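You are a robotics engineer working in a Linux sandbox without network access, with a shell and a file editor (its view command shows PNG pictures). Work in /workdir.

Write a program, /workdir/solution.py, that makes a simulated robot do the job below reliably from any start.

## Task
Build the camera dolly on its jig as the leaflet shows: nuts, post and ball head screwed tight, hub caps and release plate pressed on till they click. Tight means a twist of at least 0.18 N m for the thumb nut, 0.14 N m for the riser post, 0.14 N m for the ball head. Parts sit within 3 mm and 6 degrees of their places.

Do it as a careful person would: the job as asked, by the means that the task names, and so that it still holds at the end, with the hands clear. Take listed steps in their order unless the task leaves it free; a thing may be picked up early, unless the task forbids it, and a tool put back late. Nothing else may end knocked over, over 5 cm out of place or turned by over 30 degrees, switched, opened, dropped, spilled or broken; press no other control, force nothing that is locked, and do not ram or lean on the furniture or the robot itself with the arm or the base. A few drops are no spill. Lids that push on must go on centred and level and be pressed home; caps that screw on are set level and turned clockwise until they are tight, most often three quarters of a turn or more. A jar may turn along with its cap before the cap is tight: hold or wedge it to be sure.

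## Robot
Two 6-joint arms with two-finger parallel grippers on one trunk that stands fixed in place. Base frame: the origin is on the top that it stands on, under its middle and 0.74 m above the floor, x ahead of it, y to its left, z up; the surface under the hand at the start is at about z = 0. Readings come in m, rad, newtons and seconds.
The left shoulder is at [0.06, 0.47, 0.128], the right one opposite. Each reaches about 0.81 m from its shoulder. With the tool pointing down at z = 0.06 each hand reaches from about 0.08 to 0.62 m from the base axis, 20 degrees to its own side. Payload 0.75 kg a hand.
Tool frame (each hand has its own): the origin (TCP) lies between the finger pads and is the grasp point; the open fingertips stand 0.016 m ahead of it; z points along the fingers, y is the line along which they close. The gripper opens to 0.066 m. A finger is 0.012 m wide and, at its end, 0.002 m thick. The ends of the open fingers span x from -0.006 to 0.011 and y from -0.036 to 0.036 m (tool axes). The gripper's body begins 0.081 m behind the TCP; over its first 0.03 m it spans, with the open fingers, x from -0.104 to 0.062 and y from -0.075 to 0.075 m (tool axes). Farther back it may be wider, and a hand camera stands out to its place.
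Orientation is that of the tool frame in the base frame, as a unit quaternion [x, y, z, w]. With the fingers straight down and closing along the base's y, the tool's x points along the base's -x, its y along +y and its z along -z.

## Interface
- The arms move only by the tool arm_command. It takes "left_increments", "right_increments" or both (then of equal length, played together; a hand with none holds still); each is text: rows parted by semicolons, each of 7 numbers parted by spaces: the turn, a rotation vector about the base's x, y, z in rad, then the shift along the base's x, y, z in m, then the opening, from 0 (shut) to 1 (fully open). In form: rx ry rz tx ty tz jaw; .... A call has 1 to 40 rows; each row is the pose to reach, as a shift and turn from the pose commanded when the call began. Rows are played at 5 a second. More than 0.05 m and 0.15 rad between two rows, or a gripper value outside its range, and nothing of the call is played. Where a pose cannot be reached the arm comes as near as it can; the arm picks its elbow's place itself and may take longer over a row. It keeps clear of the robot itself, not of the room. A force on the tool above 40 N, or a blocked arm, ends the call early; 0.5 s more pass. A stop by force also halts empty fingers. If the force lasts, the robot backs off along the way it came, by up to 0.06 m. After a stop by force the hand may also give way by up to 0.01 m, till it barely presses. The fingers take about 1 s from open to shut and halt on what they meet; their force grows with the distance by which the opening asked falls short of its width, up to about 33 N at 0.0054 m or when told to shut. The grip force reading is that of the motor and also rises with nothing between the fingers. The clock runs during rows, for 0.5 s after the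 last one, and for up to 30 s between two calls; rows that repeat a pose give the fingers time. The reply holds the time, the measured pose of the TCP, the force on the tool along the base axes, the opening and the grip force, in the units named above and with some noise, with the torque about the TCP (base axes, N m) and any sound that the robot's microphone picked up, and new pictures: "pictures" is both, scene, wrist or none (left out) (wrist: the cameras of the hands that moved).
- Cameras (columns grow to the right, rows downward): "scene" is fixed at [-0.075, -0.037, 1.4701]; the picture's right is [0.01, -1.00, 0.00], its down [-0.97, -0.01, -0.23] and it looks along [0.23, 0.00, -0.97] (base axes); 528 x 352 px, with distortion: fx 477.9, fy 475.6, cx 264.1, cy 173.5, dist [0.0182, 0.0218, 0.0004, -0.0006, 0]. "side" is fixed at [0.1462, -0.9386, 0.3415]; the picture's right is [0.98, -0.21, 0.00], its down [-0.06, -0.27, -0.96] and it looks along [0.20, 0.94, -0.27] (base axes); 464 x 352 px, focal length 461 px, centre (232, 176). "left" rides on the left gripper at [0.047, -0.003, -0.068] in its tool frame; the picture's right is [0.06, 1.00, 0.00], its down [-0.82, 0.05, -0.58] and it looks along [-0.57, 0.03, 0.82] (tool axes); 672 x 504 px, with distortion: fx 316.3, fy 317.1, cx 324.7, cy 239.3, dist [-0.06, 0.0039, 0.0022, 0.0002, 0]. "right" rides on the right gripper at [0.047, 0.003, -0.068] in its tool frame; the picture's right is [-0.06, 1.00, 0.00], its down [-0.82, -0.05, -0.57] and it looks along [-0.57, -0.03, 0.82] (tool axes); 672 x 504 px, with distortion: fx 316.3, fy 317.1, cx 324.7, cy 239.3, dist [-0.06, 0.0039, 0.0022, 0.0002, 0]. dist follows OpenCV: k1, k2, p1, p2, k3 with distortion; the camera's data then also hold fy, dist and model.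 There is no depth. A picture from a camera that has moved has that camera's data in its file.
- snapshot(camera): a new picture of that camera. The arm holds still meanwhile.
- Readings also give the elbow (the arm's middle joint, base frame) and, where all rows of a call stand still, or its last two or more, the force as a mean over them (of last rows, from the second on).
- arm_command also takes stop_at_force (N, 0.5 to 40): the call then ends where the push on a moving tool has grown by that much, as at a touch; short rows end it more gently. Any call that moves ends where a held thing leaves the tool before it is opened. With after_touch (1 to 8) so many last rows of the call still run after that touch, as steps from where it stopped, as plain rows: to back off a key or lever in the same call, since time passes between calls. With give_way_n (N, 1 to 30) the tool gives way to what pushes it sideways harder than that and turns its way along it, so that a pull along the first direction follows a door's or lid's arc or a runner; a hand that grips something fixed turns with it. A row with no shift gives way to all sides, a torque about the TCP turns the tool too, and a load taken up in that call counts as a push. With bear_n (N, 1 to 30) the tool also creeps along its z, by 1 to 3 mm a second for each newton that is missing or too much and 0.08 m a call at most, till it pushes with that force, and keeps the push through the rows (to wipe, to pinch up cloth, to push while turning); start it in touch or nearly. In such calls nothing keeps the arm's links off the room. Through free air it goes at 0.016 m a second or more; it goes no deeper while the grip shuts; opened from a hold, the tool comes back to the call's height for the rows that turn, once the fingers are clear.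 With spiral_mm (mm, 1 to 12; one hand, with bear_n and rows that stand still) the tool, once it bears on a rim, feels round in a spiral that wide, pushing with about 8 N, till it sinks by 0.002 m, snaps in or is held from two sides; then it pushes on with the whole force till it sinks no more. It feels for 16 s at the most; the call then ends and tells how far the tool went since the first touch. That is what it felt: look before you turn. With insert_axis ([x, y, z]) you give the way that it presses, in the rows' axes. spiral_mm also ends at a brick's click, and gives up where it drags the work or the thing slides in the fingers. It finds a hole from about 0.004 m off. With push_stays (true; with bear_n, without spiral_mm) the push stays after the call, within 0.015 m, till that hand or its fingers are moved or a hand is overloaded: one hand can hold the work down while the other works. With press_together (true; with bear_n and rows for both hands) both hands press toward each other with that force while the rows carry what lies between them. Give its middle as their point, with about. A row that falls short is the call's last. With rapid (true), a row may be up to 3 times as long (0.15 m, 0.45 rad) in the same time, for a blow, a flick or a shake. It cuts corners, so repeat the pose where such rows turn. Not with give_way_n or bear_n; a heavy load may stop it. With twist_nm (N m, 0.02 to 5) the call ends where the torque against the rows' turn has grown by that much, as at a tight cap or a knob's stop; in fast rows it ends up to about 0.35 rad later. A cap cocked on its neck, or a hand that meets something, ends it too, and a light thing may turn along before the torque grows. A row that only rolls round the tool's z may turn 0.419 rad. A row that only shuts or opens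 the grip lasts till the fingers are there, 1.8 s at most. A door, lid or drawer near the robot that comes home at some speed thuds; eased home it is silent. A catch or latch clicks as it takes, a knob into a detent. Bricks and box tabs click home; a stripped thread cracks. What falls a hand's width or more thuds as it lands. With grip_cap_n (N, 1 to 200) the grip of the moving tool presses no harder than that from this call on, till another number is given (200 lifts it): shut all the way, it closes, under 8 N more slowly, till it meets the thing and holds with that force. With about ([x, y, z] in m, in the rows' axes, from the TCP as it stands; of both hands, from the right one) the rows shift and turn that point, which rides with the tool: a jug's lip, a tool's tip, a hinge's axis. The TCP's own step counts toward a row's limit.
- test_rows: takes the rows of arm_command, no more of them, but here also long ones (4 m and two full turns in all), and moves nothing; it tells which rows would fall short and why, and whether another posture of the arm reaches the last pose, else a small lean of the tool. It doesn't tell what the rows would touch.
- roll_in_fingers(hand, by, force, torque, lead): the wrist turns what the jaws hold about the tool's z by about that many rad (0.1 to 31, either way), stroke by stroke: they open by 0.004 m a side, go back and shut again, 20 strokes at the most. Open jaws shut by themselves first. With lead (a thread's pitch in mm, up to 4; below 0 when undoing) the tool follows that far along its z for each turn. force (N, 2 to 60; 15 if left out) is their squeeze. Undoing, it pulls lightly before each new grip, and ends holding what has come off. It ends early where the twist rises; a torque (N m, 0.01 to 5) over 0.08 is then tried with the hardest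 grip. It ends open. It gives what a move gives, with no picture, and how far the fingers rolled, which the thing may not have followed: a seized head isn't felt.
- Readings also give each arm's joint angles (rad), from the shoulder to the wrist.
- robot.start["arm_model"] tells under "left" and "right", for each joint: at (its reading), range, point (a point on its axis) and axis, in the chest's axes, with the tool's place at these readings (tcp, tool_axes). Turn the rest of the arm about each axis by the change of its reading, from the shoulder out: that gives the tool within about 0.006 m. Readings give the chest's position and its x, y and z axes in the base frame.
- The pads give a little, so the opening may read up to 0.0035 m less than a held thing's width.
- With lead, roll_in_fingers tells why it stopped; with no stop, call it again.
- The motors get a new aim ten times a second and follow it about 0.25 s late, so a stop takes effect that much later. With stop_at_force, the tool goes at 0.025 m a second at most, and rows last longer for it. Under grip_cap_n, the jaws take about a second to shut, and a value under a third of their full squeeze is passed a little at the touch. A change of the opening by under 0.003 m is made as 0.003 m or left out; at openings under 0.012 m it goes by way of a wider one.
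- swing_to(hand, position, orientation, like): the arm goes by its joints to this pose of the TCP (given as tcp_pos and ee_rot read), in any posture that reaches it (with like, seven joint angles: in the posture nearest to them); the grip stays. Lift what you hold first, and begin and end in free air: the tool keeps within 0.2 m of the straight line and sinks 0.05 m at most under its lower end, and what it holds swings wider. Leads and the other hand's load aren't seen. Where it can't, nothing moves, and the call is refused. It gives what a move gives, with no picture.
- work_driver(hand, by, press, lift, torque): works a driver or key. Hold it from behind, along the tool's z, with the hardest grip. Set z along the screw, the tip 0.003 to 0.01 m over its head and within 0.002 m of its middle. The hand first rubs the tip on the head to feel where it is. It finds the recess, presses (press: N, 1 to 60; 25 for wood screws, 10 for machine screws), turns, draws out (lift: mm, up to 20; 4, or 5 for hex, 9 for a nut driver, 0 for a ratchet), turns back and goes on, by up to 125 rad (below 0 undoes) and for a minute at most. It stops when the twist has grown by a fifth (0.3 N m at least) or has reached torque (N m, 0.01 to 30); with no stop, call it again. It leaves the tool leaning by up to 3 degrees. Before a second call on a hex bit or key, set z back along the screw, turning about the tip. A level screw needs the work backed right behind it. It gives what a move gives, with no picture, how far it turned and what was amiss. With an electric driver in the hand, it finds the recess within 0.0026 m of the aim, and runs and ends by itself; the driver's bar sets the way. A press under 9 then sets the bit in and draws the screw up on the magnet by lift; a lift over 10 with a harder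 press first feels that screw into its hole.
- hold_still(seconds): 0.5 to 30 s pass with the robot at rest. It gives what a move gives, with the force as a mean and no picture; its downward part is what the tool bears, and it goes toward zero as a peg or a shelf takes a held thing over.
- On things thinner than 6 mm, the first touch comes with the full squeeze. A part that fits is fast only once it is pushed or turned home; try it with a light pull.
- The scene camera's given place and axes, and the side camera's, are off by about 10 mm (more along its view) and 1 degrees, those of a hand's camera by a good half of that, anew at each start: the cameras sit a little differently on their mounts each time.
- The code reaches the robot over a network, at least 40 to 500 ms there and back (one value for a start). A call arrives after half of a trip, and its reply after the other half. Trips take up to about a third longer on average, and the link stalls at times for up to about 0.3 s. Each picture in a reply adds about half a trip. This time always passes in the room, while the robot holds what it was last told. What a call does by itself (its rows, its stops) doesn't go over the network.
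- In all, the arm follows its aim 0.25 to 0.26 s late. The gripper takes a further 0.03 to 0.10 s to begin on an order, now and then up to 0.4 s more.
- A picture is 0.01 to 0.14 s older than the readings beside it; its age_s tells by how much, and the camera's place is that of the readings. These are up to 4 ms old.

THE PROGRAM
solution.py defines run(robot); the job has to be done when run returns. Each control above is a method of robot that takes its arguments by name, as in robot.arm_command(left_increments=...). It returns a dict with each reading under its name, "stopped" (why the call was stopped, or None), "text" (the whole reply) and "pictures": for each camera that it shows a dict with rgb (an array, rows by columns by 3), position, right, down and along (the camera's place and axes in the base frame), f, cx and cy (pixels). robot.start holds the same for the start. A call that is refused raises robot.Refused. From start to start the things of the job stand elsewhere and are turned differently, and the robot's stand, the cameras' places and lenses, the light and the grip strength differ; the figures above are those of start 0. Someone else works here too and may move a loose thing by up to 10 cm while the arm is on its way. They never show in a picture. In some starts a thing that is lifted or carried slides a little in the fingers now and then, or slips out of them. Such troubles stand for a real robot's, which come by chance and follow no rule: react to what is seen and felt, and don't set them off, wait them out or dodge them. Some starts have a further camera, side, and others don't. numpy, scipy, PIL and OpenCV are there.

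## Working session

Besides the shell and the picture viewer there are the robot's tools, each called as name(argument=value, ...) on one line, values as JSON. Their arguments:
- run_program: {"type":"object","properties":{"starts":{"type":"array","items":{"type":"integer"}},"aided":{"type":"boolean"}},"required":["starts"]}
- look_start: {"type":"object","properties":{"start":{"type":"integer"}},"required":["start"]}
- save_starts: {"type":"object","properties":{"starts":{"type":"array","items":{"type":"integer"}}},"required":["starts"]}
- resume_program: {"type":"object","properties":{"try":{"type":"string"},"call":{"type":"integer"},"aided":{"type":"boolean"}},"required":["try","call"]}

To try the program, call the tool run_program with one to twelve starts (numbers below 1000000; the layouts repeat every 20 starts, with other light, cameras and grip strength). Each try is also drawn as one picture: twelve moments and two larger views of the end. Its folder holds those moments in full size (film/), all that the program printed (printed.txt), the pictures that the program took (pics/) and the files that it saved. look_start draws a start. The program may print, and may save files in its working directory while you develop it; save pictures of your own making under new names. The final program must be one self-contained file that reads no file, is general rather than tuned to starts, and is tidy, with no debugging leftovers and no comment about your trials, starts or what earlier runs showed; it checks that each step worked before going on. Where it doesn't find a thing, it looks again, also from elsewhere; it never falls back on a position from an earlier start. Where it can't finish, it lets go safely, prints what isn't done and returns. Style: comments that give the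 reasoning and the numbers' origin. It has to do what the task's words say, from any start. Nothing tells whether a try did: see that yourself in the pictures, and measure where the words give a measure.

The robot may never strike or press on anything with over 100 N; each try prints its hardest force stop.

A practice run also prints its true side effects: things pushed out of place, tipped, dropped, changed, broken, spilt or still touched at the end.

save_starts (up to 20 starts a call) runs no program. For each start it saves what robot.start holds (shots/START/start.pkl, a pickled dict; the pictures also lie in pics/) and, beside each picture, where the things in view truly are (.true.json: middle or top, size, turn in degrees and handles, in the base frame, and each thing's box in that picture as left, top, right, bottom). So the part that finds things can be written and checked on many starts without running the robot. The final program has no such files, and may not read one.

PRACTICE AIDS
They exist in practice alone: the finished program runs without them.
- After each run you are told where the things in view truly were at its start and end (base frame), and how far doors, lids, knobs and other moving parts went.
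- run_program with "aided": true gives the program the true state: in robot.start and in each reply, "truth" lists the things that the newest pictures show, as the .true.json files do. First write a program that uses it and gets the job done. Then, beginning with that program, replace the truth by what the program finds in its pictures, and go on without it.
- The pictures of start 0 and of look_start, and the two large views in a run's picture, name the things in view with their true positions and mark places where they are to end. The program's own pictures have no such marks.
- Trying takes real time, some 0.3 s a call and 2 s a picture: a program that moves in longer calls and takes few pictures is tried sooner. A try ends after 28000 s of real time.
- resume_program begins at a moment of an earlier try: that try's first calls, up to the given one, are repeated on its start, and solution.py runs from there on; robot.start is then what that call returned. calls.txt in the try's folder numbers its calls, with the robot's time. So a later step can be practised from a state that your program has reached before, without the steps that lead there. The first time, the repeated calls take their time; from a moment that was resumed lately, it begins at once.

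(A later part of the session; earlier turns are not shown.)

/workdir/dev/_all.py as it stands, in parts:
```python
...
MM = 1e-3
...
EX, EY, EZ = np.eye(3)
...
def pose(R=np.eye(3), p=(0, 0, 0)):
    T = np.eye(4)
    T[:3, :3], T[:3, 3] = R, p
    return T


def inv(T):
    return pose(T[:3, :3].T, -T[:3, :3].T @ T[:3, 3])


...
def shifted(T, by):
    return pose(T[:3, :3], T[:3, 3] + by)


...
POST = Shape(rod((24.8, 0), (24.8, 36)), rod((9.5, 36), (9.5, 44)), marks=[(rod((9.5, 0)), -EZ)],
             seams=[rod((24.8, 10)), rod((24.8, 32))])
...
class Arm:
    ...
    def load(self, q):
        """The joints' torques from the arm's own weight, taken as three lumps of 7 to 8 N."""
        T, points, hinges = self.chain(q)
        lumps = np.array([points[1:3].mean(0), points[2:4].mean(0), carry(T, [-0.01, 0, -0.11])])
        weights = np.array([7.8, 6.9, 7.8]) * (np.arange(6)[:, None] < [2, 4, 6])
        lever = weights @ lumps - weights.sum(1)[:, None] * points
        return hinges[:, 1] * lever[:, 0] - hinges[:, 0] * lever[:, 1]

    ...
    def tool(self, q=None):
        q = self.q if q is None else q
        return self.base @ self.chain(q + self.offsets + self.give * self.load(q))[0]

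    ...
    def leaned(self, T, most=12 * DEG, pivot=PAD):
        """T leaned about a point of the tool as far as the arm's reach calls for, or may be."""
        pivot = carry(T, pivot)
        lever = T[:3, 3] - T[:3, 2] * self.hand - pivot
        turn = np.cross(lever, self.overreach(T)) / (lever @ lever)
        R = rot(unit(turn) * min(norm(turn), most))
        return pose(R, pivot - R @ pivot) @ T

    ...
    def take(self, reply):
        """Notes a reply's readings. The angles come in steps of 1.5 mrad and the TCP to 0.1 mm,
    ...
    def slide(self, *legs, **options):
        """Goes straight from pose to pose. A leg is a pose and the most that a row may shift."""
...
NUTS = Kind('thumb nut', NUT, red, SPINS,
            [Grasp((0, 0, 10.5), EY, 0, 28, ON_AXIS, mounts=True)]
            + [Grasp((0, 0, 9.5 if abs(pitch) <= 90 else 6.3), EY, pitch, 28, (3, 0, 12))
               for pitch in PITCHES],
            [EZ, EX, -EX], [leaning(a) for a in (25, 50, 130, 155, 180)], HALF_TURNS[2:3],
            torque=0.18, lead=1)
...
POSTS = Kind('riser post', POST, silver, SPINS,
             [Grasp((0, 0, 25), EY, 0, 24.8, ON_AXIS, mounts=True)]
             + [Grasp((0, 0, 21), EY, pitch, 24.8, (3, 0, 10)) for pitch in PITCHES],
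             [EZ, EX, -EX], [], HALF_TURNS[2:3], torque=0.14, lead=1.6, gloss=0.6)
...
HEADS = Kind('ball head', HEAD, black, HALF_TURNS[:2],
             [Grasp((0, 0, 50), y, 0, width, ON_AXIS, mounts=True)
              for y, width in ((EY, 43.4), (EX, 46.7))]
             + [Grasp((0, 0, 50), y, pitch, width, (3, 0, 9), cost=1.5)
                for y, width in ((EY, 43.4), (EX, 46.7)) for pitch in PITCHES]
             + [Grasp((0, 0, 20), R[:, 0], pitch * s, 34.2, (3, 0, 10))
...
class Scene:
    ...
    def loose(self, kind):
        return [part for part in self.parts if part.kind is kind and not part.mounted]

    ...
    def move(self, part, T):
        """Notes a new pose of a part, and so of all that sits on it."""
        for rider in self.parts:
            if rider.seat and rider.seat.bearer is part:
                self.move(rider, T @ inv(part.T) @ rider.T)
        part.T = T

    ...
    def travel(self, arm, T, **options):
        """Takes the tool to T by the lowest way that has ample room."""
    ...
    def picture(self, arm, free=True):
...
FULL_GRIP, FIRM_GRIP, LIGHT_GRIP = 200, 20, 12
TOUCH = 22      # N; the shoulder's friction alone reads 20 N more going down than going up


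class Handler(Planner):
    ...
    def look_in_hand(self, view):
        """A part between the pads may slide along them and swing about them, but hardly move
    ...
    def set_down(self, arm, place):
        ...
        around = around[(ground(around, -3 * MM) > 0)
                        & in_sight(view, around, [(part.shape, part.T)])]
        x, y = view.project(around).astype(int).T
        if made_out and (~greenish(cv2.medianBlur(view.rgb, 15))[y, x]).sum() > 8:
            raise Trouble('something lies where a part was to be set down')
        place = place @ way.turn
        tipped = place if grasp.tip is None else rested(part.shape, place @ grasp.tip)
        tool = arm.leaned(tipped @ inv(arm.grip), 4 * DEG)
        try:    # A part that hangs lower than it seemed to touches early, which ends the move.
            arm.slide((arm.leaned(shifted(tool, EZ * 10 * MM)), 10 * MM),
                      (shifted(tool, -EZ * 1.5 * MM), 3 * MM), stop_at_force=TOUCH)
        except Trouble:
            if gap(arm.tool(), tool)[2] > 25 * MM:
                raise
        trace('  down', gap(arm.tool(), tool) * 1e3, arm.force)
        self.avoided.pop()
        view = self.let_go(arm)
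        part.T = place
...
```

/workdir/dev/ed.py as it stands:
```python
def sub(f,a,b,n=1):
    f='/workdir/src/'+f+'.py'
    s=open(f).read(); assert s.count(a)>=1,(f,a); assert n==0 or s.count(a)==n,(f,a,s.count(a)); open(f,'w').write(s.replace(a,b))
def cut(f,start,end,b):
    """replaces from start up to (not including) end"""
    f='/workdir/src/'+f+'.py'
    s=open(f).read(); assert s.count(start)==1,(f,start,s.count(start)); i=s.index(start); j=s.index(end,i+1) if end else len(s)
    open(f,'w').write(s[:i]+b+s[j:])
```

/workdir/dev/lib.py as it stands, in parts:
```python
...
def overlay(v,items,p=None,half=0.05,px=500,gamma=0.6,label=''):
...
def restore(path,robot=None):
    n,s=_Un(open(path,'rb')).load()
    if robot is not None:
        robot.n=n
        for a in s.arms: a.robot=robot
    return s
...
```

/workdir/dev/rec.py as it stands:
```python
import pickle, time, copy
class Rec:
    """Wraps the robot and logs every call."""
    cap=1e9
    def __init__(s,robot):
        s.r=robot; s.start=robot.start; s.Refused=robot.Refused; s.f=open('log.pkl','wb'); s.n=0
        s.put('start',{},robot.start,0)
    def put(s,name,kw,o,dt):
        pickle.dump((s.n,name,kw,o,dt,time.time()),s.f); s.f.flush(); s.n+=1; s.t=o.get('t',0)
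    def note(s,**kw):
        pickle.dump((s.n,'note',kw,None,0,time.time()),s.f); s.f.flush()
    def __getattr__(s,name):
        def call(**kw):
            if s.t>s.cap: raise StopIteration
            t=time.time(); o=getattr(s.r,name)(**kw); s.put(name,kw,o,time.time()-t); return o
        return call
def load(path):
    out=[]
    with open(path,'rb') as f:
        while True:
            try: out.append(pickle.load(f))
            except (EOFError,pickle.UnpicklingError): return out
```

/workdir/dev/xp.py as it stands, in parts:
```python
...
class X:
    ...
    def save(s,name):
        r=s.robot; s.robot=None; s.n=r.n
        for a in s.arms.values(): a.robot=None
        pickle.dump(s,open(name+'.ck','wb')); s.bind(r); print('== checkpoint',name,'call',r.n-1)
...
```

```bash
cd /workdir/dev; cat > e25.py <<'EOF'
from ed import *
sub('i_build',"""        try:    # A part that hangs lower than it seemed to touches early, which ends the move.
""","""        # The motors' friction turns round before the guarded part of the way, lest it stop that.
        arm.slide((arm.leaned(shifted(tool, EZ * 30 * MM)), 10 * MM))
        try:    # A part that hangs lower than it seemed to touches early, which ends the move.
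""")
sub('i_build',"""TOUCH = 22      # N; the shoulder's friction alone reads 20 N more going down than going up
""","""TOUCH = 22      # N; friction alone changes the force that is read by up to 20 N
""")
EOF
python3 e25.py; python3 mk.py
cat > t27.py <<'EOF'
from rp import *
import lib
# the two ways that were not found, and the slid post, with the new code
def state(run,ck,call,hand):
    s=restore('/workdir/runs/%s/%s.ck'%(run,ck)); log=[l for l in load('/workdir/runs/%s/log.pkl'%run) if l[1]!='note']
    return s,log
s,log=state('021_start29','c12',432,'left')
arm=s.arms[0]; part=s.loose(POSTS)[0]
for a in s.arms: a.take(log[432][3])
view=s.picture(arm); arm.held=part; arm.grasp=POSTS.grasps[0]; arm.grip=inv(arm.grasp.T)@pose(p=[0,0,0])
lib.trace=lambda *a:print(*a)
try: s.look_in_hand(view)
except Trouble as t: print(t)
save('a',overlay(view,[(POST,part.T)],part.middle,0.05))
print([ (t['centre'],t['tilt']) for t in log[432][3]['truth'] if 'post' in t['name']],part.middle+[0.365,0.075,0])
for ck,call,k,kind,q1,gi in (('c03',183,0,NUTS,[1.60,0.22,2.06,-1.02,0.96,-1.09],1),('c13',554,1,HEADS,[1.30,0.80,0.89,0.29,0.72,-0.46],1)):
    s,log=state('021_start30',ck,call,0); arm=s.arms[k]
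    for a in s.arms: a.take(log[call][3])
    s.parts=[p for p in s.parts if p.kind is not kind or p.mounted]
    arm.follow=lambda path,**o: print('found',len(path),np.array([arm.tool(q)[:3,3]*1e3 for q in path[::5]]).astype(int).tolist())
    arm.jaw=0
    s.travel(arm,arm.tool(np.array(q1)))
EOF
python3 t27.py
```

```text
undefined set() unused {'run'} unread attrs set()
2293 lines
  track riser post 0.38 0.38 [ 0.10 -0.08  0.06  5.54 -6.14 -0.07] tilt 0.6
  track riser post 0.38 0.49 [   5.21   -1.69  -11.90  -59.79 -204.44   47.50] tilt 12.4
  track riser post 0.38 0.38 [  3.20  -2.05   0.86 -49.55 -95.76   1.49] tilt 6.4
  track riser post 0.32 0.32 [ 0.10  0.18 -0.78 13.33 -3.45  2.59] tilt 0.8
  track riser post 0.40 0.40 [  0.57   0.12   0.16   5.45 -19.42  -2.22] tilt 1.4
  track riser post 0.41 0.41 [-0.70  0.74 -1.11 46.92 54.67 -2.61] tilt 3.9
  track riser post 0.24 0.24 [  4.17  -1.89  -4.25 -21.48 -52.11  -1.91] tilt 93.4
  track riser post 0.28 0.28 [  3.51  -0.46  -0.79 -17.19 -76.34   6.95] tilt 79.5
  track riser post 0.37 0.37 [  4.32  -1.06  -4.18  -4.66 -45.18  20.77] tilt 62.6
  track riser post 0.36 0.36 [ -0.08  -0.38  -0.23 -14.40   3.54 -16.70] tilt 45.5
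  track riser post 0.47 0.47 [ 1.03 -0.11 -1.67 -1.48 -9.00  1.71] tilt 30.7
  track riser post 0.48 0.48 [-0.55  0.35  1.31 -2.16 -9.11 12.46] tilt 15.8
  track riser post 0.33 0.33 [  2.48  -1.30  -0.21 -24.38 -56.66  -8.40] tilt 11.3
  track riser post 0.28 0.28 [  3.57  -0.17  -2.02  16.31 -43.46 -10.86] tilt 28.1
  track riser post 0.20 0.20 [  3.10  -1.08  -4.00 -15.96 -58.03 -21.81] tilt 41.4
  track riser post 0.21 0.21 [  1.65  -0.61  -1.91 -24.73 -45.78  13.02] tilt 56.8
  track riser post 0.15 0.15 [ 1.06 -0.16 -0.64  6.82 -1.65 16.77] tilt 74.9
  track riser post 0.15 0.15 [ 0.65 -0.02 -1.12 14.86 15.82 23.44] tilt 91.0
   grip [-0.00 -0.00  0.00 -0.00 -0.00  0.00]
[([0.424, 0.258, 0.054], 1)] [0.42 0.26 0.08]
found 28 [[-112, -182, 101], [-93, -162, 210], [-43, -118, 211], [0, -67, 209], [-91, 5, 209], [-126, 52, 141]]
found 25 [[168, -415, 102], [141, -303, 144], [75, -183, 143], [1, -74, 149], [-41, 92, 148]]
```

View /workdir/v/a.png

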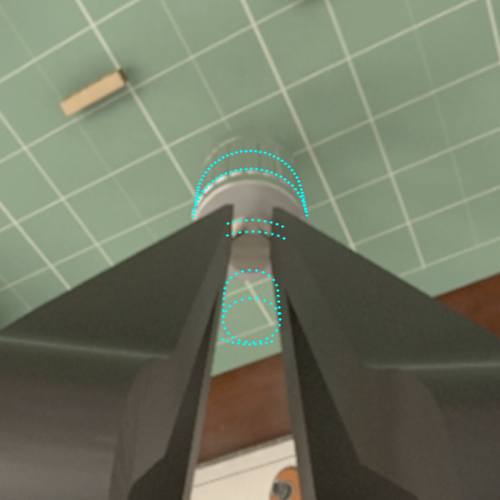

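```bash
cd /workdir; ls; ls src dev; wc -l src/*; cat solution.py
```

```text
dev
pics
runs
shots
solution.py
src
src_015
src_016
src_019
src_020
src_021
start0
v
dev:
F.pkl
V6.pkl
__pycache__
_all.py
c1.py
c2.py
c3.py
c4.py
c5.py
cam.py
cl.py
d1.py
e1.py
e2.py
e21.py
e22.py
e23.py
e24.py
e25.py
e3.py
e4.py
e5.py
ed.py
f1.py
f2.py
final.py
fr.py
fr2.py
fr3.py
fr4.py
g1.py
g2.py
g3.py
g4.py
g5.py
grid.py
k1.py
k2.py
k3.py
k4.py
k5.py
kin.py
l1.py
lib.py
m1.py
m2.py
m3.py
m4.py
m5.py
mk.py
n1.py
n2.py
n3.py
n4.py
n5.py
n6.py
n7.py
os.sh
p1.py
p2.py
p3.py
p6.py
p7.py
p8.py
pv.py
q1.py
q2.py
rec.py
rp.py
rt.py
sc.py
shape0.py
sim.py
spd.py
stub.py
t1.py
t2.py
t21.py
t22.py
t23.py
t24.py
t25.py
t26.py
t27.py
t3.py
tr.sh
tt.py
xp.py

src:
a_head.py
b_view.py
c_shape.py
d_fit.py
e_arm.py
f_kind.py
g_scene.py
h_plan.py
i_build.py
    86 src/a_head.py
   186 src/b_view.py
   155 src/c_shape.py
   160 src/d_fit.py
   364 src/e_arm.py
   119 src/f_kind.py
   420 src/g_scene.py
   214 src/h_plan.py
   615 src/i_build.py
  2319 total
import sys,os
sys.path.insert(0,'/workdir/dev')
from lib import *
def run(robot):
    main(robot,cap=1800)
```

```bash
cd /workdir/src; cat i_build.py
```

```text
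# ---------------------------------------------------------------------------------------------
# Taking parts up and setting them down
# ---------------------------------------------------------------------------------------------

# N. The firm grip slips on a round part before it can overtighten it, and the light one lets a
# wheel swivel into line with its pin.
FULL_GRIP, FIRM_GRIP, LIGHT_GRIP = 200, 20, 12
TOUCH = 22      # N; friction alone changes the force that is read by up to 20 N


class Handler(Planner):
    def forget(self, part):
        self.parts.remove(part)
        self.last_seen[part.kind] = part.middle
        if part.seat:
            part.seat.occupy(None)

    def lose(self, part):
        self.forget(part)
        raise Trouble(f'the {part.kind.name} is not where it was')

    def holds(self, arm):
        """The pads give by up to 3.5 mm."""
        return -4.5 * MM < arm.width - arm.grasp.width < 2 * MM

    def look_in_hand(self, view):
        """A part between the pads may slide along them and swing about them, but hardly move
        otherwise. One view tells depth poorly, so it is taken to have stayed put unless it fits
        clearly better elsewhere. Returns if it was made out."""
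        arm, part, R = view.arm, view.arm.held, view.tool[:3, :3]
        part.T, pad = view.tool @ arm.grip, carry(view.tool, PAD)
        L = np.block([[R, -skew(part.T[:3, 3] - pad) @ R], [0 * R, R]])
        stayed, slid = (L * np.r_[np.multiply(shift, MM), np.multiply(turn, DEG)] for shift, turn in
                        (([0.4, 0.4, 0.4], [0.7, 1.5, 1]), ([2, 0.5, 2], [1, 3, 1.5])))
        best = self.sight(part, part.T, [view], stayed @ stayed.T)
        others = [self.sight(part, part.T, [view], slid @ slid.T, 6 * slid @ slid.T)]
        if best.score < 0.55:
            sunk = [shifted(part.T, -EZ * by * MM) for by in (6, 12, 18, 24)]
            others += [self.sight(part, T, [view], slid @ slid.T) for T in sunk
                       if part.shape.distance(carry(inv(T), pad)) < 5 * MM]
        other = max(others, key=lambda f: f.score)
        best = other if other.score > max(best.score + 0.08, 0.5) else best
        if best.score < 0.5:
            swings = [rot(R[:, 1] * a * DEG) for a in range(-90, 91, 15) if a]
            other = max((self.sight(part, pose(S, pad - S @ pad) @ part.T, [view],
                                    4 * slid @ slid.T) for S in swings), key=lambda f: f.score)
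            best = other if other.score > max(best.score + 0.12, 0.55) else best
        part.T = best.T if best.score > FOUND else part.T
        arm.grip = inv(view.tool) @ part.T
        trace('   grip', gap(arm.grip @ arm.grasp.T, np.eye(4)) * 1e3)
        if norm(gap(arm.grip @ arm.grasp.T, np.eye(4))[3:]) > 20 * DEG:
            self.rename_hold(arm)
        return self.holds(arm) and best.score > FOUND

    def rename_hold(self, arm):
        """Notes the grasp that is most like the hold on a part that has swung in the fingers."""
        kind = arm.held.kind
        grip, grasp = min(
            ((arm.grip @ turn, grasp) for turn in kind.turns for grasp in kind.grasps
             if abs(grasp.width - arm.grasp.width) < MM),
            key=lambda hold: norm(gap(hold[0] @ hold[1].T, np.eye(4)) * [10, 10, 10, 1, 1, 1]))
        if grasp is not arm.grasp:
            arm.grip, arm.grasp, arm.held.T = grip, grasp, arm.tool() @ grip
            raise Trouble(f'the {kind.name} has swung round in the fingers')

    def look_at_seat(self, seat, views):
        """Places a seat by what bears it, from the deck up. Each mounted part is fitted anew
        from its own seat, level and home, so that errors don't pile up from look to look."""
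        bearer = seat.bearer
        if bearer is self.deck:
            return self.track_deck(views)
        below = bearer.seat
        self.look_at_seat(below, views)
        found = self.sight(bearer, below.T @ below.turn(bearer.T), views,
                           spread(1, 0.05, 0.05, 1.5))
        if found.score > FOUND:
            self.move(bearer, shifted(found.T, -below.T[:3, 2] * below.offset(found.T)[1]))

    def look_on_seat(self, seat, views, least=FOUND):
        """Finds how the part on a seat sits. One view tells depth poorly, so the part is taken
        to be on the seat's axis unless it fits clearly better off it. Returns if it was found."""
        part, R = seat.part, seat.T[:3, :3]
        self.look_at_seat(seat, views)
        L = np.kron(np.eye(2), R) * np.r_[np.array([0.5, 0.5, 2]) * MM, np.array([1, 1, 3]) * DEG]
        best = max((self.sight(part, seat.out(out) @ seat.turn(part.T), views, L @ L.T)
                    for out in (0, np.clip(seat.offset(part.T)[1], 3 * MM, seat.entry))),
                   key=lambda f: f.score)
        if best.score < 0.62:
            cov = spread(1.5, 1.5, 1.5, 3)
            free = self.sight(part, part.T, views, cov, 4 * cov)
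            best = free if free.score > best.score + 0.1 else best
        if best.score > least:
            part.T = best.T
        trace('on seat', part.kind.name, '%.2f' % best.score, np.array(seat.offset(part.T)) * [1e3, 1e3, 1 / DEG])
        return best.score > least

    def grab(self, part, way):
        """Looks at a part from close by and, unless it lies otherwise than the way was planned
        for, closes the fingers on it."""
        arm, grasp, seat = way.arm, way.grasp, part.seat
        self.park(self.other(arm))
        self.failures[arm, grasp] += 1      # until it has turned out otherwise
        arm.jaw = min(grasp.width + 2 * way.slack, OPEN)
        self.travel(arm, self.backed(arm, way.tool), picture=True)
        view = self.picture(arm)
        if not (self.look_on_seat(seat, [view]) if seat else self.track_lying(part, view)):
            self.lose(part)
        if seat and not seat.bears(part):
            seat.occupy(None)
        tool = arm.leaned(part.T @ way.turn @ grasp.T, 4 * DEG)
        change = gap(tool, way.tool)
        if norm(change[:3]) > 8 * MM or norm(change[3:]) > 10 * DEG:
            self.failures[arm, grasp] -= 1
            return False
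        arm.slide((self.backed(arm, tool, 18 * MM), 10 * MM), (tool, 5 * MM))
        arm.settle(tool, 1.6 * MM, (1.2 if part.kind in (CAPS, PLATES) else 1.8) * MM)
        arm.set_jaw(0, grip_cap_n=FULL_GRIP)
        trace('  grabbed w %.1f of %.1f' % (arm.width * 1e3, grasp.width * 1e3), gap(arm.tool(), tool) * 1e3, arm.force)
        # The fingers centre the part between them; otherwise it stays where it was seen.
        off = (tool[:3, 3] - arm.tool()[:3, 3]) @ tool[:3, :3] * [1, 0, 1]
        arm.held, arm.grasp, arm.grip = part, grasp, shifted(inv(tool) @ part.T @ way.turn, off)
        if not self.holds(arm):
            self.let_go(arm)
            self.lose(part)
        self.failures[arm, grasp] -= 1
        return True

    def lift(self, arm):
        """Lifts a part straight up or, if something hangs over it, first out from under that."""
        part, things, tool = arm.held, self.obstacles(arm, arm.held), arm.tool()
        movers = [(part.shape, part.T), *fingers(tool, arm.width)]

        def ease(shift):
            stages = [shift * k / 4 for k in (1, 2, 3, 4)]
            stages += [shift + EZ * up for up in np.arange(6, 60, 6) * MM]
            return np.mean([min(3 * MM, 3 * room) for room in (
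                self.room([(shape, shifted(T, by)) for shape, T in movers], things, 2 * MM)
                for by in stages)]) - norm(shift[:2]) / 300

        shifts = [EZ * 28 * MM]
        if ease(shifts[0]) < 2.8 * MM:
            shifts += [spin @ np.array([aside, 0, up]) * MM for spin in SPINS[::2]
                       for aside, up in ((12, 20), (25, 12), (45, 10))]
        arm.slide((arm.leaned(shifted(tool, max(shifts, key=ease))), 7 * MM))

    def back_off(self, arm):
        """Draws the empty fingers back and returns a view of where they were."""
        arm.slide((self.backed(arm, arm.tool(), 12 * MM, 0), 6 * MM),
                  (self.backed(arm, arm.tool()), 12 * MM), picture=True)
        return self.picture(arm)

    def let_go(self, arm):
        slack, _ = self.elbow_room(arm, arm.grasp, arm.tool(),
                                   self.obstacles(arm, arm.held, other_arm=False))
        arm.held, width = None, max(arm.width, arm.grasp.width)
        arm.set_jaw(width + 2 * max(slack, 3 * MM), grip_cap_n=FULL_GRIP)
        return self.back_off(arm)

    def set_down(self, arm, place):
        part, grasp = arm.held, arm.grasp
        self.avoided.append(place[:3, 3] * [1, 1, 0])   # until it has turned out to be free
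        way = self.way_at(arm, grasp, part, place, setting_down=True)
        if way is None:
            raise Trouble(f'the {part.kind.name} cannot be set down there')
        self.travel(arm, arm.leaned(shifted(way.tool, EZ * HOVER)), picture=True)
        view = self.picture(arm)
        made_out = self.look_in_hand(view)
        around = place[:3, 3] * [1, 1, 0] + EZ * MAT_Z + np.concatenate(
            [rod((d, 0)) for d in (20, 40, 60)])
        around = around[(ground(around, -3 * MM) > 0)
                        & in_sight(view, around, [(part.shape, part.T)])]
        x, y = view.project(around).astype(int).T
        if made_out and (~greenish(cv2.medianBlur(view.rgb, 15))[y, x]).sum() > 8:
            raise Trouble('something lies where a part was to be set down')
        place = place @ way.turn
        tipped = place if grasp.tip is None else rested(part.shape, place @ grasp.tip)
        tool = arm.leaned(tipped @ inv(arm.grip), 4 * DEG)
        # The motors' friction turns round before the guarded part of the way, lest it stop that.
        arm.slide((arm.leaned(shifted(tool, EZ * 30 * MM)), 10 * MM))
        try:    # A part that hangs lower than it seemed to touches early, which ends the move.
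            arm.slide((arm.leaned(shifted(tool, EZ * 10 * MM)), 10 * MM),
                      (shifted(tool, -EZ * 1.5 * MM), 3 * MM), stop_at_force=TOUCH)
        except Trouble:
            if gap(arm.tool(), tool)[2] > 25 * MM:
                raise
        trace('  down', gap(arm.tool(), tool) * 1e3, arm.force)
        self.avoided.pop()
        view = self.let_go(arm)
        part.T = place
        if not self.track_lying(part, view):
            self.lose(part)

    def fetch(self, seat, arms):
        """Gets a part for a seat into a hand that can put it on, and returns that arm. A part
        that is on the seat already is held where it is."""
        kind, part = seat.kind, None
        for _ in range(8):
            if self.missing(kind) and (kind in self.last_seen or not self.loose(kind)):
                self.search(kind, self.last_seen.pop(kind, None))
            seat.occupy(seat.part or next(filter(seat.bears, self.loose(kind)), None))
            parts = [seat.part] if seat.part else [part] if part else self.loose(kind)
            plan = self.plan_in_place(seat, arms) if seat.part else self.plan(seat, parts, arms)
            if plan is None:    # a fresh look may show them otherwise
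                for part in [] if seat.part else parts:
                    self.forget(part)
                raise Trouble(f'there is no way to take the {kind.name} to its place')
            part, way, place = plan
            if self.grab(part, way):
                if not part.seat:
                    self.lift(way.arm)
                if place is None:
                    return way.arm
                self.set_down(way.arm, place)
        raise Trouble(f'no {kind.name} could be got ready')

    def empty_hand(self, arm):
        """Lets go of a part where it is borne already, and otherwise sets it down on the mat: in
        one of the ways that it rests or, failing these, as it is held."""
        part = arm.held
        arm.set_jaw(0, grip_cap_n=FULL_GRIP)
        if arm.width < 3 * MM and not part.seat:
            arm.held = None
            self.forget(part)
        elif part.seat or abs(rested(part.shape, part.T)[2, 3] - part.T[2, 3]) < 4 * MM:
            self.let_go(arm)
        else:
            for rests in (part.kind.rests, [part.T[2, :3]]):
                ways = [(self.way_at(arm, arm.grasp, part, T, setting_down=True), T)
                        for T in self.places(part, rests)]
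                costs = [(way.cost + 4 * norm(T[:2, 3] * [3, 1]), T) for way, T in ways if way]
                if costs:       # well inside the mat's edges, in case it topples
                    return self.set_down(arm, min(costs, key=lambda cost: cost[0])[1])
            raise Trouble(f'there is nowhere to set the {part.kind.name} down')


# ---------------------------------------------------------------------------------------------
# Putting parts on
# ---------------------------------------------------------------------------------------------

ROLL_END = 2.95         # the wrist rolls 3.05 rad each way
QUICK_ROLL = 0.41       # the most that a row may roll
HARDEST_PUSH = 38       # N, just short of the robot's own stop


class Builder(Handler):
    @property
    def clicked(self):
        return any(arm.clicked for arm in self.arms)

    def tool_for(self, arm, seat, turn, out, lean):
        """The tool's pose that has the part in hand so far out from its seat."""
        tool = seat.out(out) @ turn @ inv(arm.grip)
        return arm.leaned(tool, lean, carry(inv(tool), seat.out(out)[:3, 3]))

    def stir(self, arm, seat, tool, radius):
        """Circles and twists the part about where the tool's pose given would have it."""
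        R, lead, legs = seat.T[:3, :3], carry(tool, arm.grip[:3, 3]), []
        for k in range(1, 17):
            a, size = k * np.pi / 4, min(k / 3, 1, (16 - k) / 4)
            twist = rot(R[:, 2] * 3 * DEG * size * np.sin(1.5 * a))
            round_about = R @ [np.cos(a), np.sin(a), 0] * radius * size
            legs.append((pose(twist, lead - twist @ lead + round_about) @ tool, 12 * MM))
        arm.slide(*legs)

    def slide_on(self, arm, seat, turn):
        """Slides the part in hand on, a few millimetres at a time so that it bears only lightly
        if it catches, and stirs it where it does. Returns if it went as far as it should."""
        part, axis, aside, caught = arm.held, seat.T[:3, 2], np.zeros(3), 0

        def tool_at(out):
            return shifted(self.tool_for(arm, seat, turn, out, 4.5 * DEG), aside)

        goal = out = seat.offset(part.T)[1]
        while (out > seat.stop + 1.5 * MM or goal > seat.stop - 1.5 * MM) and not self.clicked:
            goal = out - 6.5 * MM if part.seat and not caught else min(out, seat.entry) - 4.5 * MM
            goal = max(goal, seat.stop - 3 * MM)
            if caught > 2:
                return False
            if caught:
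                self.stir(arm, seat, tool_at(goal), (0.2 + 1.2 * caught) * MM)
            else:
                near = seat.entry + 4 * MM
                lead_in = [(tool_at(near), 5 * MM)] if out > near else []
                arm.slide(*lead_in, (tool_at(goal), 3 * MM))
< truncated lines 287-320 >
...')
            self.look_at_seat(seat, [view])
            if grip != FULL_GRIP:
                arm.expect(arm.play([arm.aim], grip_cap_n=grip))
            if self.slide_on(arm, seat, way.turn):
                return
        raise Trouble(f'the {part.kind.name} does not go on')

    # -- screwing -----------------------------------------------------------------------------

    def regrip(self, arm, seat):
        """Opens the fingers, rolls them back as far as the part's shape lets, and shuts them
        about the stud's axis again."""
        part, arm.held = arm.held, None
        square, axis = not part.kind.round, seat.T[:3, 2]
        out = max(seat.stop - part.kind.lead * seat.spun / 2 / np.pi, 0)
        part.T = seat.out(out) @ seat.turn(part.T)
        back = arm.roll(arm.q) + ROLL_END
        back = back // (np.pi / 2) * np.pi / 2 if square else back
        R = turn_onto(arm.tool()[:3, 2], -axis) @ arm.tool()[:3, :3]
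        # The fingers hold it a little nearer to its foot while it is still high on the thread,
        # which leaves them room for error both ways.
        at = seat.out(out / 2 + arm.grasp.T[2, 3])[:3, 3]
        tool, tolerance = arm.leaned(pose(rot(axis * back) @ R, at), 4.5 * DEG), 1.6 * MM + out / 3
        wide = OPEN if square else arm.grasp.width + 12 * MM
        arm.set_jaw(wide)
        # Swept round where they are, the fingers would catch on an axle or on a part's corners.
        above = pose(R, at + axis * (18 if square else 5) * MM)
        arm.slide((arm.leaned(above, 5.5 * DEG), 4 * MM))
        trace('   above', gap(arm.tool(), above)[:3] * 1e3)
        arm.expect(arm.roll_to(arm.roll(arm.q) - back, QUICK_ROLL))
        arm.slide((tool, 4 * MM))
        for _ in range(3):
            arm.settle(tool, 1.8 * MM, tolerance)
            trace('   regrip', gap(arm.tool(), tool) * 1e3, arm.force, 'bend %.2f' % (arm.q[2] - arm.crook))
            arm.set_jaw(0, grip_cap_n=FIRM_GRIP)
            trace('   w %.1f' % (arm.width * 1e3), gap(arm.tool(), tool)[:3] * 1e3, arm.force, '%.2f' % arm.twist)
            # The square clamp's two widths differ by 3.3 mm.
            if (abs(arm.width - arm.grasp.width) < (6.5 if square else 4.5) * MM
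                    and abs(gap(tool, arm.tool())[:3] @ axis) < tolerance + 1.5 * MM):
                arm.held, arm.grip = part, inv(arm.tool()) @ part.T
                return
            arm.set_jaw(wide)
        self.back_off(arm)
        raise Trouble(f'the {part.kind.name} cannot be gripped on its stud')

    def bear_down(self, arm, seat, grip):
        """A light push keeps the deck down in its jig and lets the hand follow the thread."""
        arm.expect(arm.play([arm.aim_to_push(-7 * seat.T[:3, 2])], grip_cap_n=grip))

    def tighten(self, arm, seat, step, friction):
        """Turns on by steps until the torque is beyond the one asked by well over the noise
        (0.03 N m a reading) of its last two or its last four readings. Returns if it got there
        before the fingers began to roll off the part."""
        if arm.roll(arm.q) > ROLL_END - 13 * step:
            self.regrip(arm, seat)
        self.bear_down(arm, seat, FULL_GRIP)
        start, width, twists, asked = arm.roll(arm.q), arm.width, [0, 0, 0], seat.kind.torque
        while len(twists) < 15 and arm.width > width - 1.5 * MM:
            arm.expect(arm.roll_to(arm.roll(arm.aim) + step, step))
            twists.append(arm.twist - friction)
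            trace('   tighten %.3f lag %.3f twist %.2f' % (arm.roll(arm.q), arm.roll(arm.aim - arm.q), arm.twist))
            if np.mean(twists[-2:]) > 1.45 * asked or np.mean(twists[-4:]) > 1.3 * asked:
                return True
        seat.spun += arm.roll(arm.q) - start
        if np.mean(twists[-4:]) > 1.2 * asked:      # a weak grip slips at about this torque
            return True
        self.regrip(arm, seat)
        return False

    def screw(self, arm, seat):
        """Turns the part down in strokes until it is snug, and tightens it. Returns if that took
        about as many turns as the thread has."""
        kind, idle_twists = seat.kind, [0.04]       # the wrist's own friction, as it usually is
        whole = 2 * np.pi * seat.stop / kind.lead
        # Once a part is snug, its torque rises by about 0.5 N m a rad. A stop on torque acts a
        # quarter of a second late, so the last tenth of the thread is turned slowly.
        slow, step = (0.14, 0.07) if kind is NUTS else (0.1, 0.05)
        # Strokes that the part evidently didn't follow (it is seen to 1.5 mm) don't count.
        sunk = seat.stop - seat.offset(arm.held.T)[1] + 1.5 * MM
        seat.spun = np.clip(2 * np.pi * sunk / kind.lead, 0, seat.spun)
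        most = max(seat.spun, whole) + 3 * np.pi
        for _ in range(16):
            if seat.spun > most:
                break
            if arm.roll(arm.q) > ROLL_END - 0.4:
                self.regrip(arm, seat)
            self.bear_down(arm, seat, FIRM_GRIP)
            start, free = arm.roll(arm.q), 0.91 * whole - seat.spun
            if free > 0.4:
                stop = arm.roll_to(min(start + free, ROLL_END), QUICK_ROLL, twist_nm=0.14)
            else:
                stop = arm.roll_to(ROLL_END, slow, twist_nm=0.1)
            seat.spun += arm.roll(arm.q) - start
            trace('  stroke %.2f to %.2f twist %.2f spun %.1f' % (start, arm.roll(arm.q), arm.twist, seat.spun), bool(stop), arm.force, 'w %.1f' % (arm.width * 1e3), 'out %.1f' % (seat.offset(arm.held.T)[1] * 1e3))
            if not stop:
                idle_twists.append(arm.twist)
            elif 'torque' not in stop:
                arm.expect(stop)
            elif self.tighten(arm, seat, step, np.clip(np.median(idle_twists), 0.04, 0.1)):
                return seat.spun > 0.85 * whole
        raise Trouble(f'the {kind.name} does not get tight')

    # -- pressing -----------------------------------------------------------------------------

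    def play_together(self, aims):
        """Takes each arm to its aim, in one call. Returns if that was stopped."""
        first, *others = aims
        rows = {name: text for arm, aim in aims.items()
                for name, text in arm.rows([(arm.aim + aim) / 2, aim, aim]).items()}
        first.call('arm_command', **rows, pictures='none')
        for arm in others:
            arm.take(first.reply)
        return any([arm.arrive(aim) for arm, aim in aims.items()])

    def press(self, directions):
        """Has each arm push its way, harder and harder, until there is a click. The last push
        runs into the robot's own stop, which lets a little more force through for a moment."""
        starts = {arm: arm.tool() for arm in directions}
        forces = dict.fromkeys(directions, 12.0)
        for left in range(9, 0, -1):
            if self.clicked or any(norm(gap(arm.tool(), T)[:3]) > 10 * MM
                                   for arm, T in starts.items()):
                break
            stop = self.play_together({arm: arm.aim_to_push(way * forces[arm])
                                       for arm, way in directions.items()})
            for arm in directions:
                trace('   press', arm.name, '%.0f' % forces[arm], gap(arm.tool(), starts[arm]) * 1e3, arm.force, self.clicked, 'w %.1f' % (arm.width * 1e3))
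                forces[arm] += 12 if left == 2 else min(7, HARDEST_PUSH - norm(arm.force))
            if stop:
                break
        self.play_together({arm: arm.aim_for(arm.q, 0) for arm in directions})

    def press_cap(self, arm, seat):
        """The push that a cap takes would slide the mat, so the other hand pushes back, with a
        fingertip each side of the far wheel's hub."""
        brace, outward, axle = self.other(arm), seat.T[:3, 2], seat.bearer.seat.bearer
        face = 2 * axle.middle - seat.T[:3, 3]
        R = axes(unit(outward - 1.2 * EZ), np.cross(outward, EZ))
        R = R if R[2, 0] > 0 else R @ rot(EZ * np.pi)
        tool = pose(R, face - R @ np.array([9, 0, 16]) * MM)
        brace.jaw = 26 * MM
        self.travel(brace, shifted(tool, -outward * 25 * MM))
        try:
            brace.slide((shifted(tool, outward * 2 * MM), 5 * MM))
            trace('  braced', gap(brace.tool(), tool) * 1e3, brace.force)
            self.press({arm: -outward, brace: outward})
        finally:
            brace.slide((shifted(tool, -outward * 25 * MM), 8 * MM))

    def press_plate(self, arm, part):
        """Gripping fingers would land on the clamp's stops, so the plate is pressed from above,
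        with a fingertip each side of its screw."""
        top, tip = carry(part.T, EZ * 9 * MM), np.array([3, 0, 16]) * MM

        def effort(tool):
            q = arm.solve(tool, 0.2)
            return np.inf if q is None else np.abs(q - arm.q).max()

        tool = min((arm.leaned(pose(R, top - R @ tip), 4 * DEG, tip) for R in SPINS @ DOWN),
                   key=effort)
        arm.jaw = 18 * MM
        arm.slide((arm.leaned(shifted(tool, EZ * 14 * MM)), 6 * MM),
                  (shifted(tool, -EZ * 3 * MM), 4 * MM))
        trace('  on plate', gap(arm.tool(), tool) * 1e3, arm.force, self.clicked)
        self.press({arm: -EZ})
        self.back_off(arm)

    # -- the job ------------------------------------------------------------------------------

    def inspect(self, seat, view, good):
        """Checks how a part sits. Two more views are taken before it is given up."""
        part = seat.part
        if self.look_on_seat(seat, [view]) and good(part):
            return
        if not self.look_on_seat(seat, [view, *self.look_round(part.middle, 0.15)]):
            self.lose(part)
        if not good(part):
            seat.occupy(part if seat.bears(part) else None)
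            raise Trouble(f'the {part.kind.name} is not home')

    def review(self, seat):
        """Looks afresh at a seat, and at whether a part that has gone missing is on it."""
        kind, views = seat.kind, self.look_round(seat.out(seat.entry / 2)[:3, 3], 0.16)
        if not views:
            return
        if seat.part:
            if self.look_on_seat(seat, views) and not seat.bears(seat.part):
                seat.occupy(None)
        elif self.missing(kind):
            part = Part(kind, seat.out(seat.stop))
            self.parts.append(part)
            seat.occupy(part)
            if not (self.look_on_seat(seat, views, 0.55) and seat.bears(part)):
                self.parts.remove(part)
                seat.occupy(None)
        else:
            self.look_at_seat(seat, views)

    def put_on(self, seat, arms):
        """Marks the part as mounted if it has clicked, has come tight at the end of its thread,
        or is seen to be home."""
        kind, arm = seat.kind, self.fetch(seat, arms)
        part = arm.held
        self.insert(arm, seat)
        if kind.torque:
            part.mounted = self.screw(arm, seat)
        elif kind is CAPS and not self.clicked:
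            self.press_cap(arm, seat)
        view = self.let_go(arm)
        if kind is PLATES and not self.clicked:
            self.inspect(seat, view, seat.rests)
            self.press_plate(arm, part)
        if kind in (CAPS, PLATES) and not self.clicked:
            raise Trouble(f'the {kind.name} did not click')
        if not (part.mounted or self.clicked):
            self.inspect(seat, view, seat.is_home)
        part.mounted = True

    def mount(self, seat, arms):
        """Puts a part on a seat and makes it fast, starting anew after trouble. Returns it."""
        kind, attempts, doubt = seat.kind, 12, False
        self.avoided.clear()
        for arm in self.arms:
            arm.clicked = False
        while True:
            holder = next((arm for arm in self.arms if arm.held), None)
            if holder and (self.clicked or seat.bears(holder.held)):
                seat.occupy(holder.held)
            part = seat.part
            if part and not holder and (part.mounted or self.clicked and kind in (CAPS, PLATES)):
                part.T = seat.T @ seat.turn(part.T) if kind is HEADS else seat.T
                part.mounted = True
                return part
            if attempts < -2 * bool(holder):
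                raise Trouble(f'the {kind.name} could not be put on')
            try:
                if holder:
                    self.empty_hand(holder)
                elif doubt:
                    doubt = False
                    self.review(seat)
                else:
                    doubt = True
                    self.put_on(seat, arms)
            except Trouble as trouble:
                print(f'{kind.name}: {trouble}')
                trace('TROUBLE', trouble)
                attempts -= 1

    def build(self):
        """The leaflet's steps. The far seats come first, as fewer parts can be got to them."""
        deck, ends, across = self.deck, (STUD_X, -STUD_X), rot(EZ * 90 * DEG)
        axles = [self.mount(Seat(AXLES, deck, pose(across, [x, 0, CHANNEL_Z]), 27.5), self.arms)
                 for x in ends]
        for x in ends:
            self.mount(Seat(NUTS, deck, pose(p=[x, 0, CHANNEL_Z + 16 * MM]), 11.5, 6.5), self.arms)
        wheels = []
        for axle, arm in itertools.product(axles, self.arms):
            outward = EX * arm.side
            T = pose(axes(outward, EY), (outward * 35 + EZ * 8) * MM)
            wheels.append((self.mount(Seat(WHEELS, axle, T, 32.3), [arm]), arm))
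        for wheel, arm in wheels:
            self.mount(Seat(CAPS, wheel, pose(p=EZ * 22.3 * MM), 10, 3), [arm])
        post = self.mount(Seat(POSTS, deck, pose(p=EZ * DECK_Z), 8.5, 4.8), self.arms)
        head = self.mount(Seat(HEADS, post, pose(p=EZ * 36 * MM), 8, 4.8), self.arms)
        self.mount(Seat(PLATES, head, pose(p=EZ * 52.5 * MM), 5.5, 4.5), self.arms)

    def withdraw(self):
        """Leaves both hands open and clear of the work."""
        for arm in self.arms:
            try:
                if arm.held and not arm.held.seat:      # no spot was found to set it down
                    self.park(arm)
                    drop = gap(rested(arm.held.shape, arm.held.T), arm.held.T)[:3]
                    with contextlib.suppress(Trouble):      # a touch ends the move early
                        arm.slide((shifted(arm.tool(), drop), 5 * MM), stop_at_force=TOUCH)
                if arm.held:
                    self.let_go(arm)
                arm.jaw = OPEN
                self.park(arm)
            except Trouble as trouble:
                print(trouble)


def run(robot):
    builder = Builder(robot)
    try:
        builder.survey()
        builder.build()
    except Trouble as trouble:
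        missing = collections.Counter(COUNTS) - collections.Counter(
            part.kind for part in builder.parts if part.mounted)
        print(f'Stopped, as {trouble}. Not mounted:',
              ', '.join(f'{count} x {kind.name}' for kind, count in missing.items()))
    builder.withdraw()
```

```bash
cd /workdir/src; sed -n 283,325p i_build.py; grep -n "HOVER" *.py | head; cat ../dev/t27.py
```

```text
            else:
                near = seat.entry + 4 * MM
                lead_in = [(tool_at(near), 5 * MM)] if out > near else []
                arm.slide(*lead_in, (tool_at(goal), 3 * MM))
            off, out, _ = seat.offset(part.T)
            trace('  pushed' if not caught else '  stirred', 'to %.1f' % (goal * 1e3), carry(inv(seat.T), (part.T @ inv(turn))[:3, 3]) * 1e3, '%.1f' % (seat.offset(part.T)[2] / DEG), arm.force)
            if off > 5.5 * MM:      # it has glanced off
                return False
            caught = caught + 1 if out > goal + 2.5 * MM else 0
            if out < seat.entry - 2 * MM:
                # Once it is on, the part itself tells where the axis is, if only up to its play.
                seat.occupy(part)
                aside = 0.6 * ((part.T @ inv(turn))[:3, 3] - seat.out(out)[:3, 3])
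        seat.occupy(part)
        return True

    def insert(self, arm, seat):
        """Lines the part in hand up with its seat, as both are seen, and slides it on."""
        part = arm.held
        grip = LIGHT_GRIP if part.kind is WHEELS else FULL_GRIP
        if part.seat and (seat.spun or self.slide_on(arm, seat, seat.turn(part.T))):
            return
        way = self.way_on(arm, arm.grasp, part, seat)
        if way is None:
            raise Trouble(f'the {part.kind.name} cannot be brought to its place')
        for _ in range(3):
            off, out, _ = seat.offset(part.T)
            if off < 20 * MM and -8 * MM < out < seat.entry + 5 * MM:
                away = seat.T[:3, 2] * (seat.entry + 8 * MM - out)
                arm.slide((arm.leaned(shifted(arm.tool(), away), 2 * DEG), 5 * MM),
                          grip_cap_n=FULL_GRIP)
            seat.occupy(None)
            seat.spun = 0
            self.travel(arm, self.tool_for(arm, seat, way.turn, seat.entry + 14 * MM, 12 * DEG),
                        picture=True)
            view = self.picture(arm)
            if not self.look_in_hand(view):
                raise Trouble(f'the {part.kind.name} in the fingers cannot be made out')
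            self.look_at_seat(seat, [view])
            if grip != FULL_GRIP:
                arm.expect(arm.play([arm.aim], grip_cap_n=grip))
            if self.slide_on(arm, seat, way.turn):
                return
h_plan.py:13:HOVER = 45 * MM
h_plan.py:75:    def backed(self, arm, tool, by=HOVER, lean=12 * DEG):
h_plan.py:91:        poses = [arm.solve(self.backed(arm, tool, by)) for by in (0, 12 * MM, 27 * MM, HOVER)]
i_build.py:167:        self.travel(arm, arm.leaned(shifted(way.tool, EZ * HOVER)), picture=True)
from rp import *
import lib
# the two ways that were not found, and the slid post, with the new code
def state(run,ck,call,hand):
    s=restore('/workdir/runs/%s/%s.ck'%(run,ck)); log=[l for l in load('/workdir/runs/%s/log.pkl'%run) if l[1]!='note']
    return s,log
s,log=state('021_start29','c12',432,'left')
arm=s.arms[0]; part=s.loose(POSTS)[0]
for a in s.arms: a.take(log[432][3])
view=s.picture(arm); arm.held=part; arm.grasp=POSTS.grasps[0]; arm.grip=inv(arm.grasp.T)@pose(p=[0,0,0])
lib.trace=lambda *a:print(*a)
try: s.look_in_hand(view)
except Trouble as t: print(t)
save('a',overlay(view,[(POST,part.T)],part.middle,0.05))
print([ (t['centre'],t['tilt']) for t in log[432][3]['truth'] if 'post' in t['name']],part.middle+[0.365,0.075,0])
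for ck,call,k,kind,q1,gi in (('c03',183,0,NUTS,[1.60,0.22,2.06,-1.02,0.96,-1.09],1),('c13',554,1,HEADS,[1.30,0.80,0.89,0.29,0.72,-0.46],1)):
    s,log=state('021_start30',ck,call,0); arm=s.arms[k]
    for a in s.arms: a.take(log[call][3])
    s.parts=[p for p in s.parts if p.kind is not kind or p.mounted]
    arm.follow=lambda path,**o: print('found',len(path),np.array([arm.tool(q)[:3,3]*1e3 for q in path[::5]]).astype(int).tolist())
    arm.jaw=0
    s.travel(arm,arm.tool(np.array(q1)))
```

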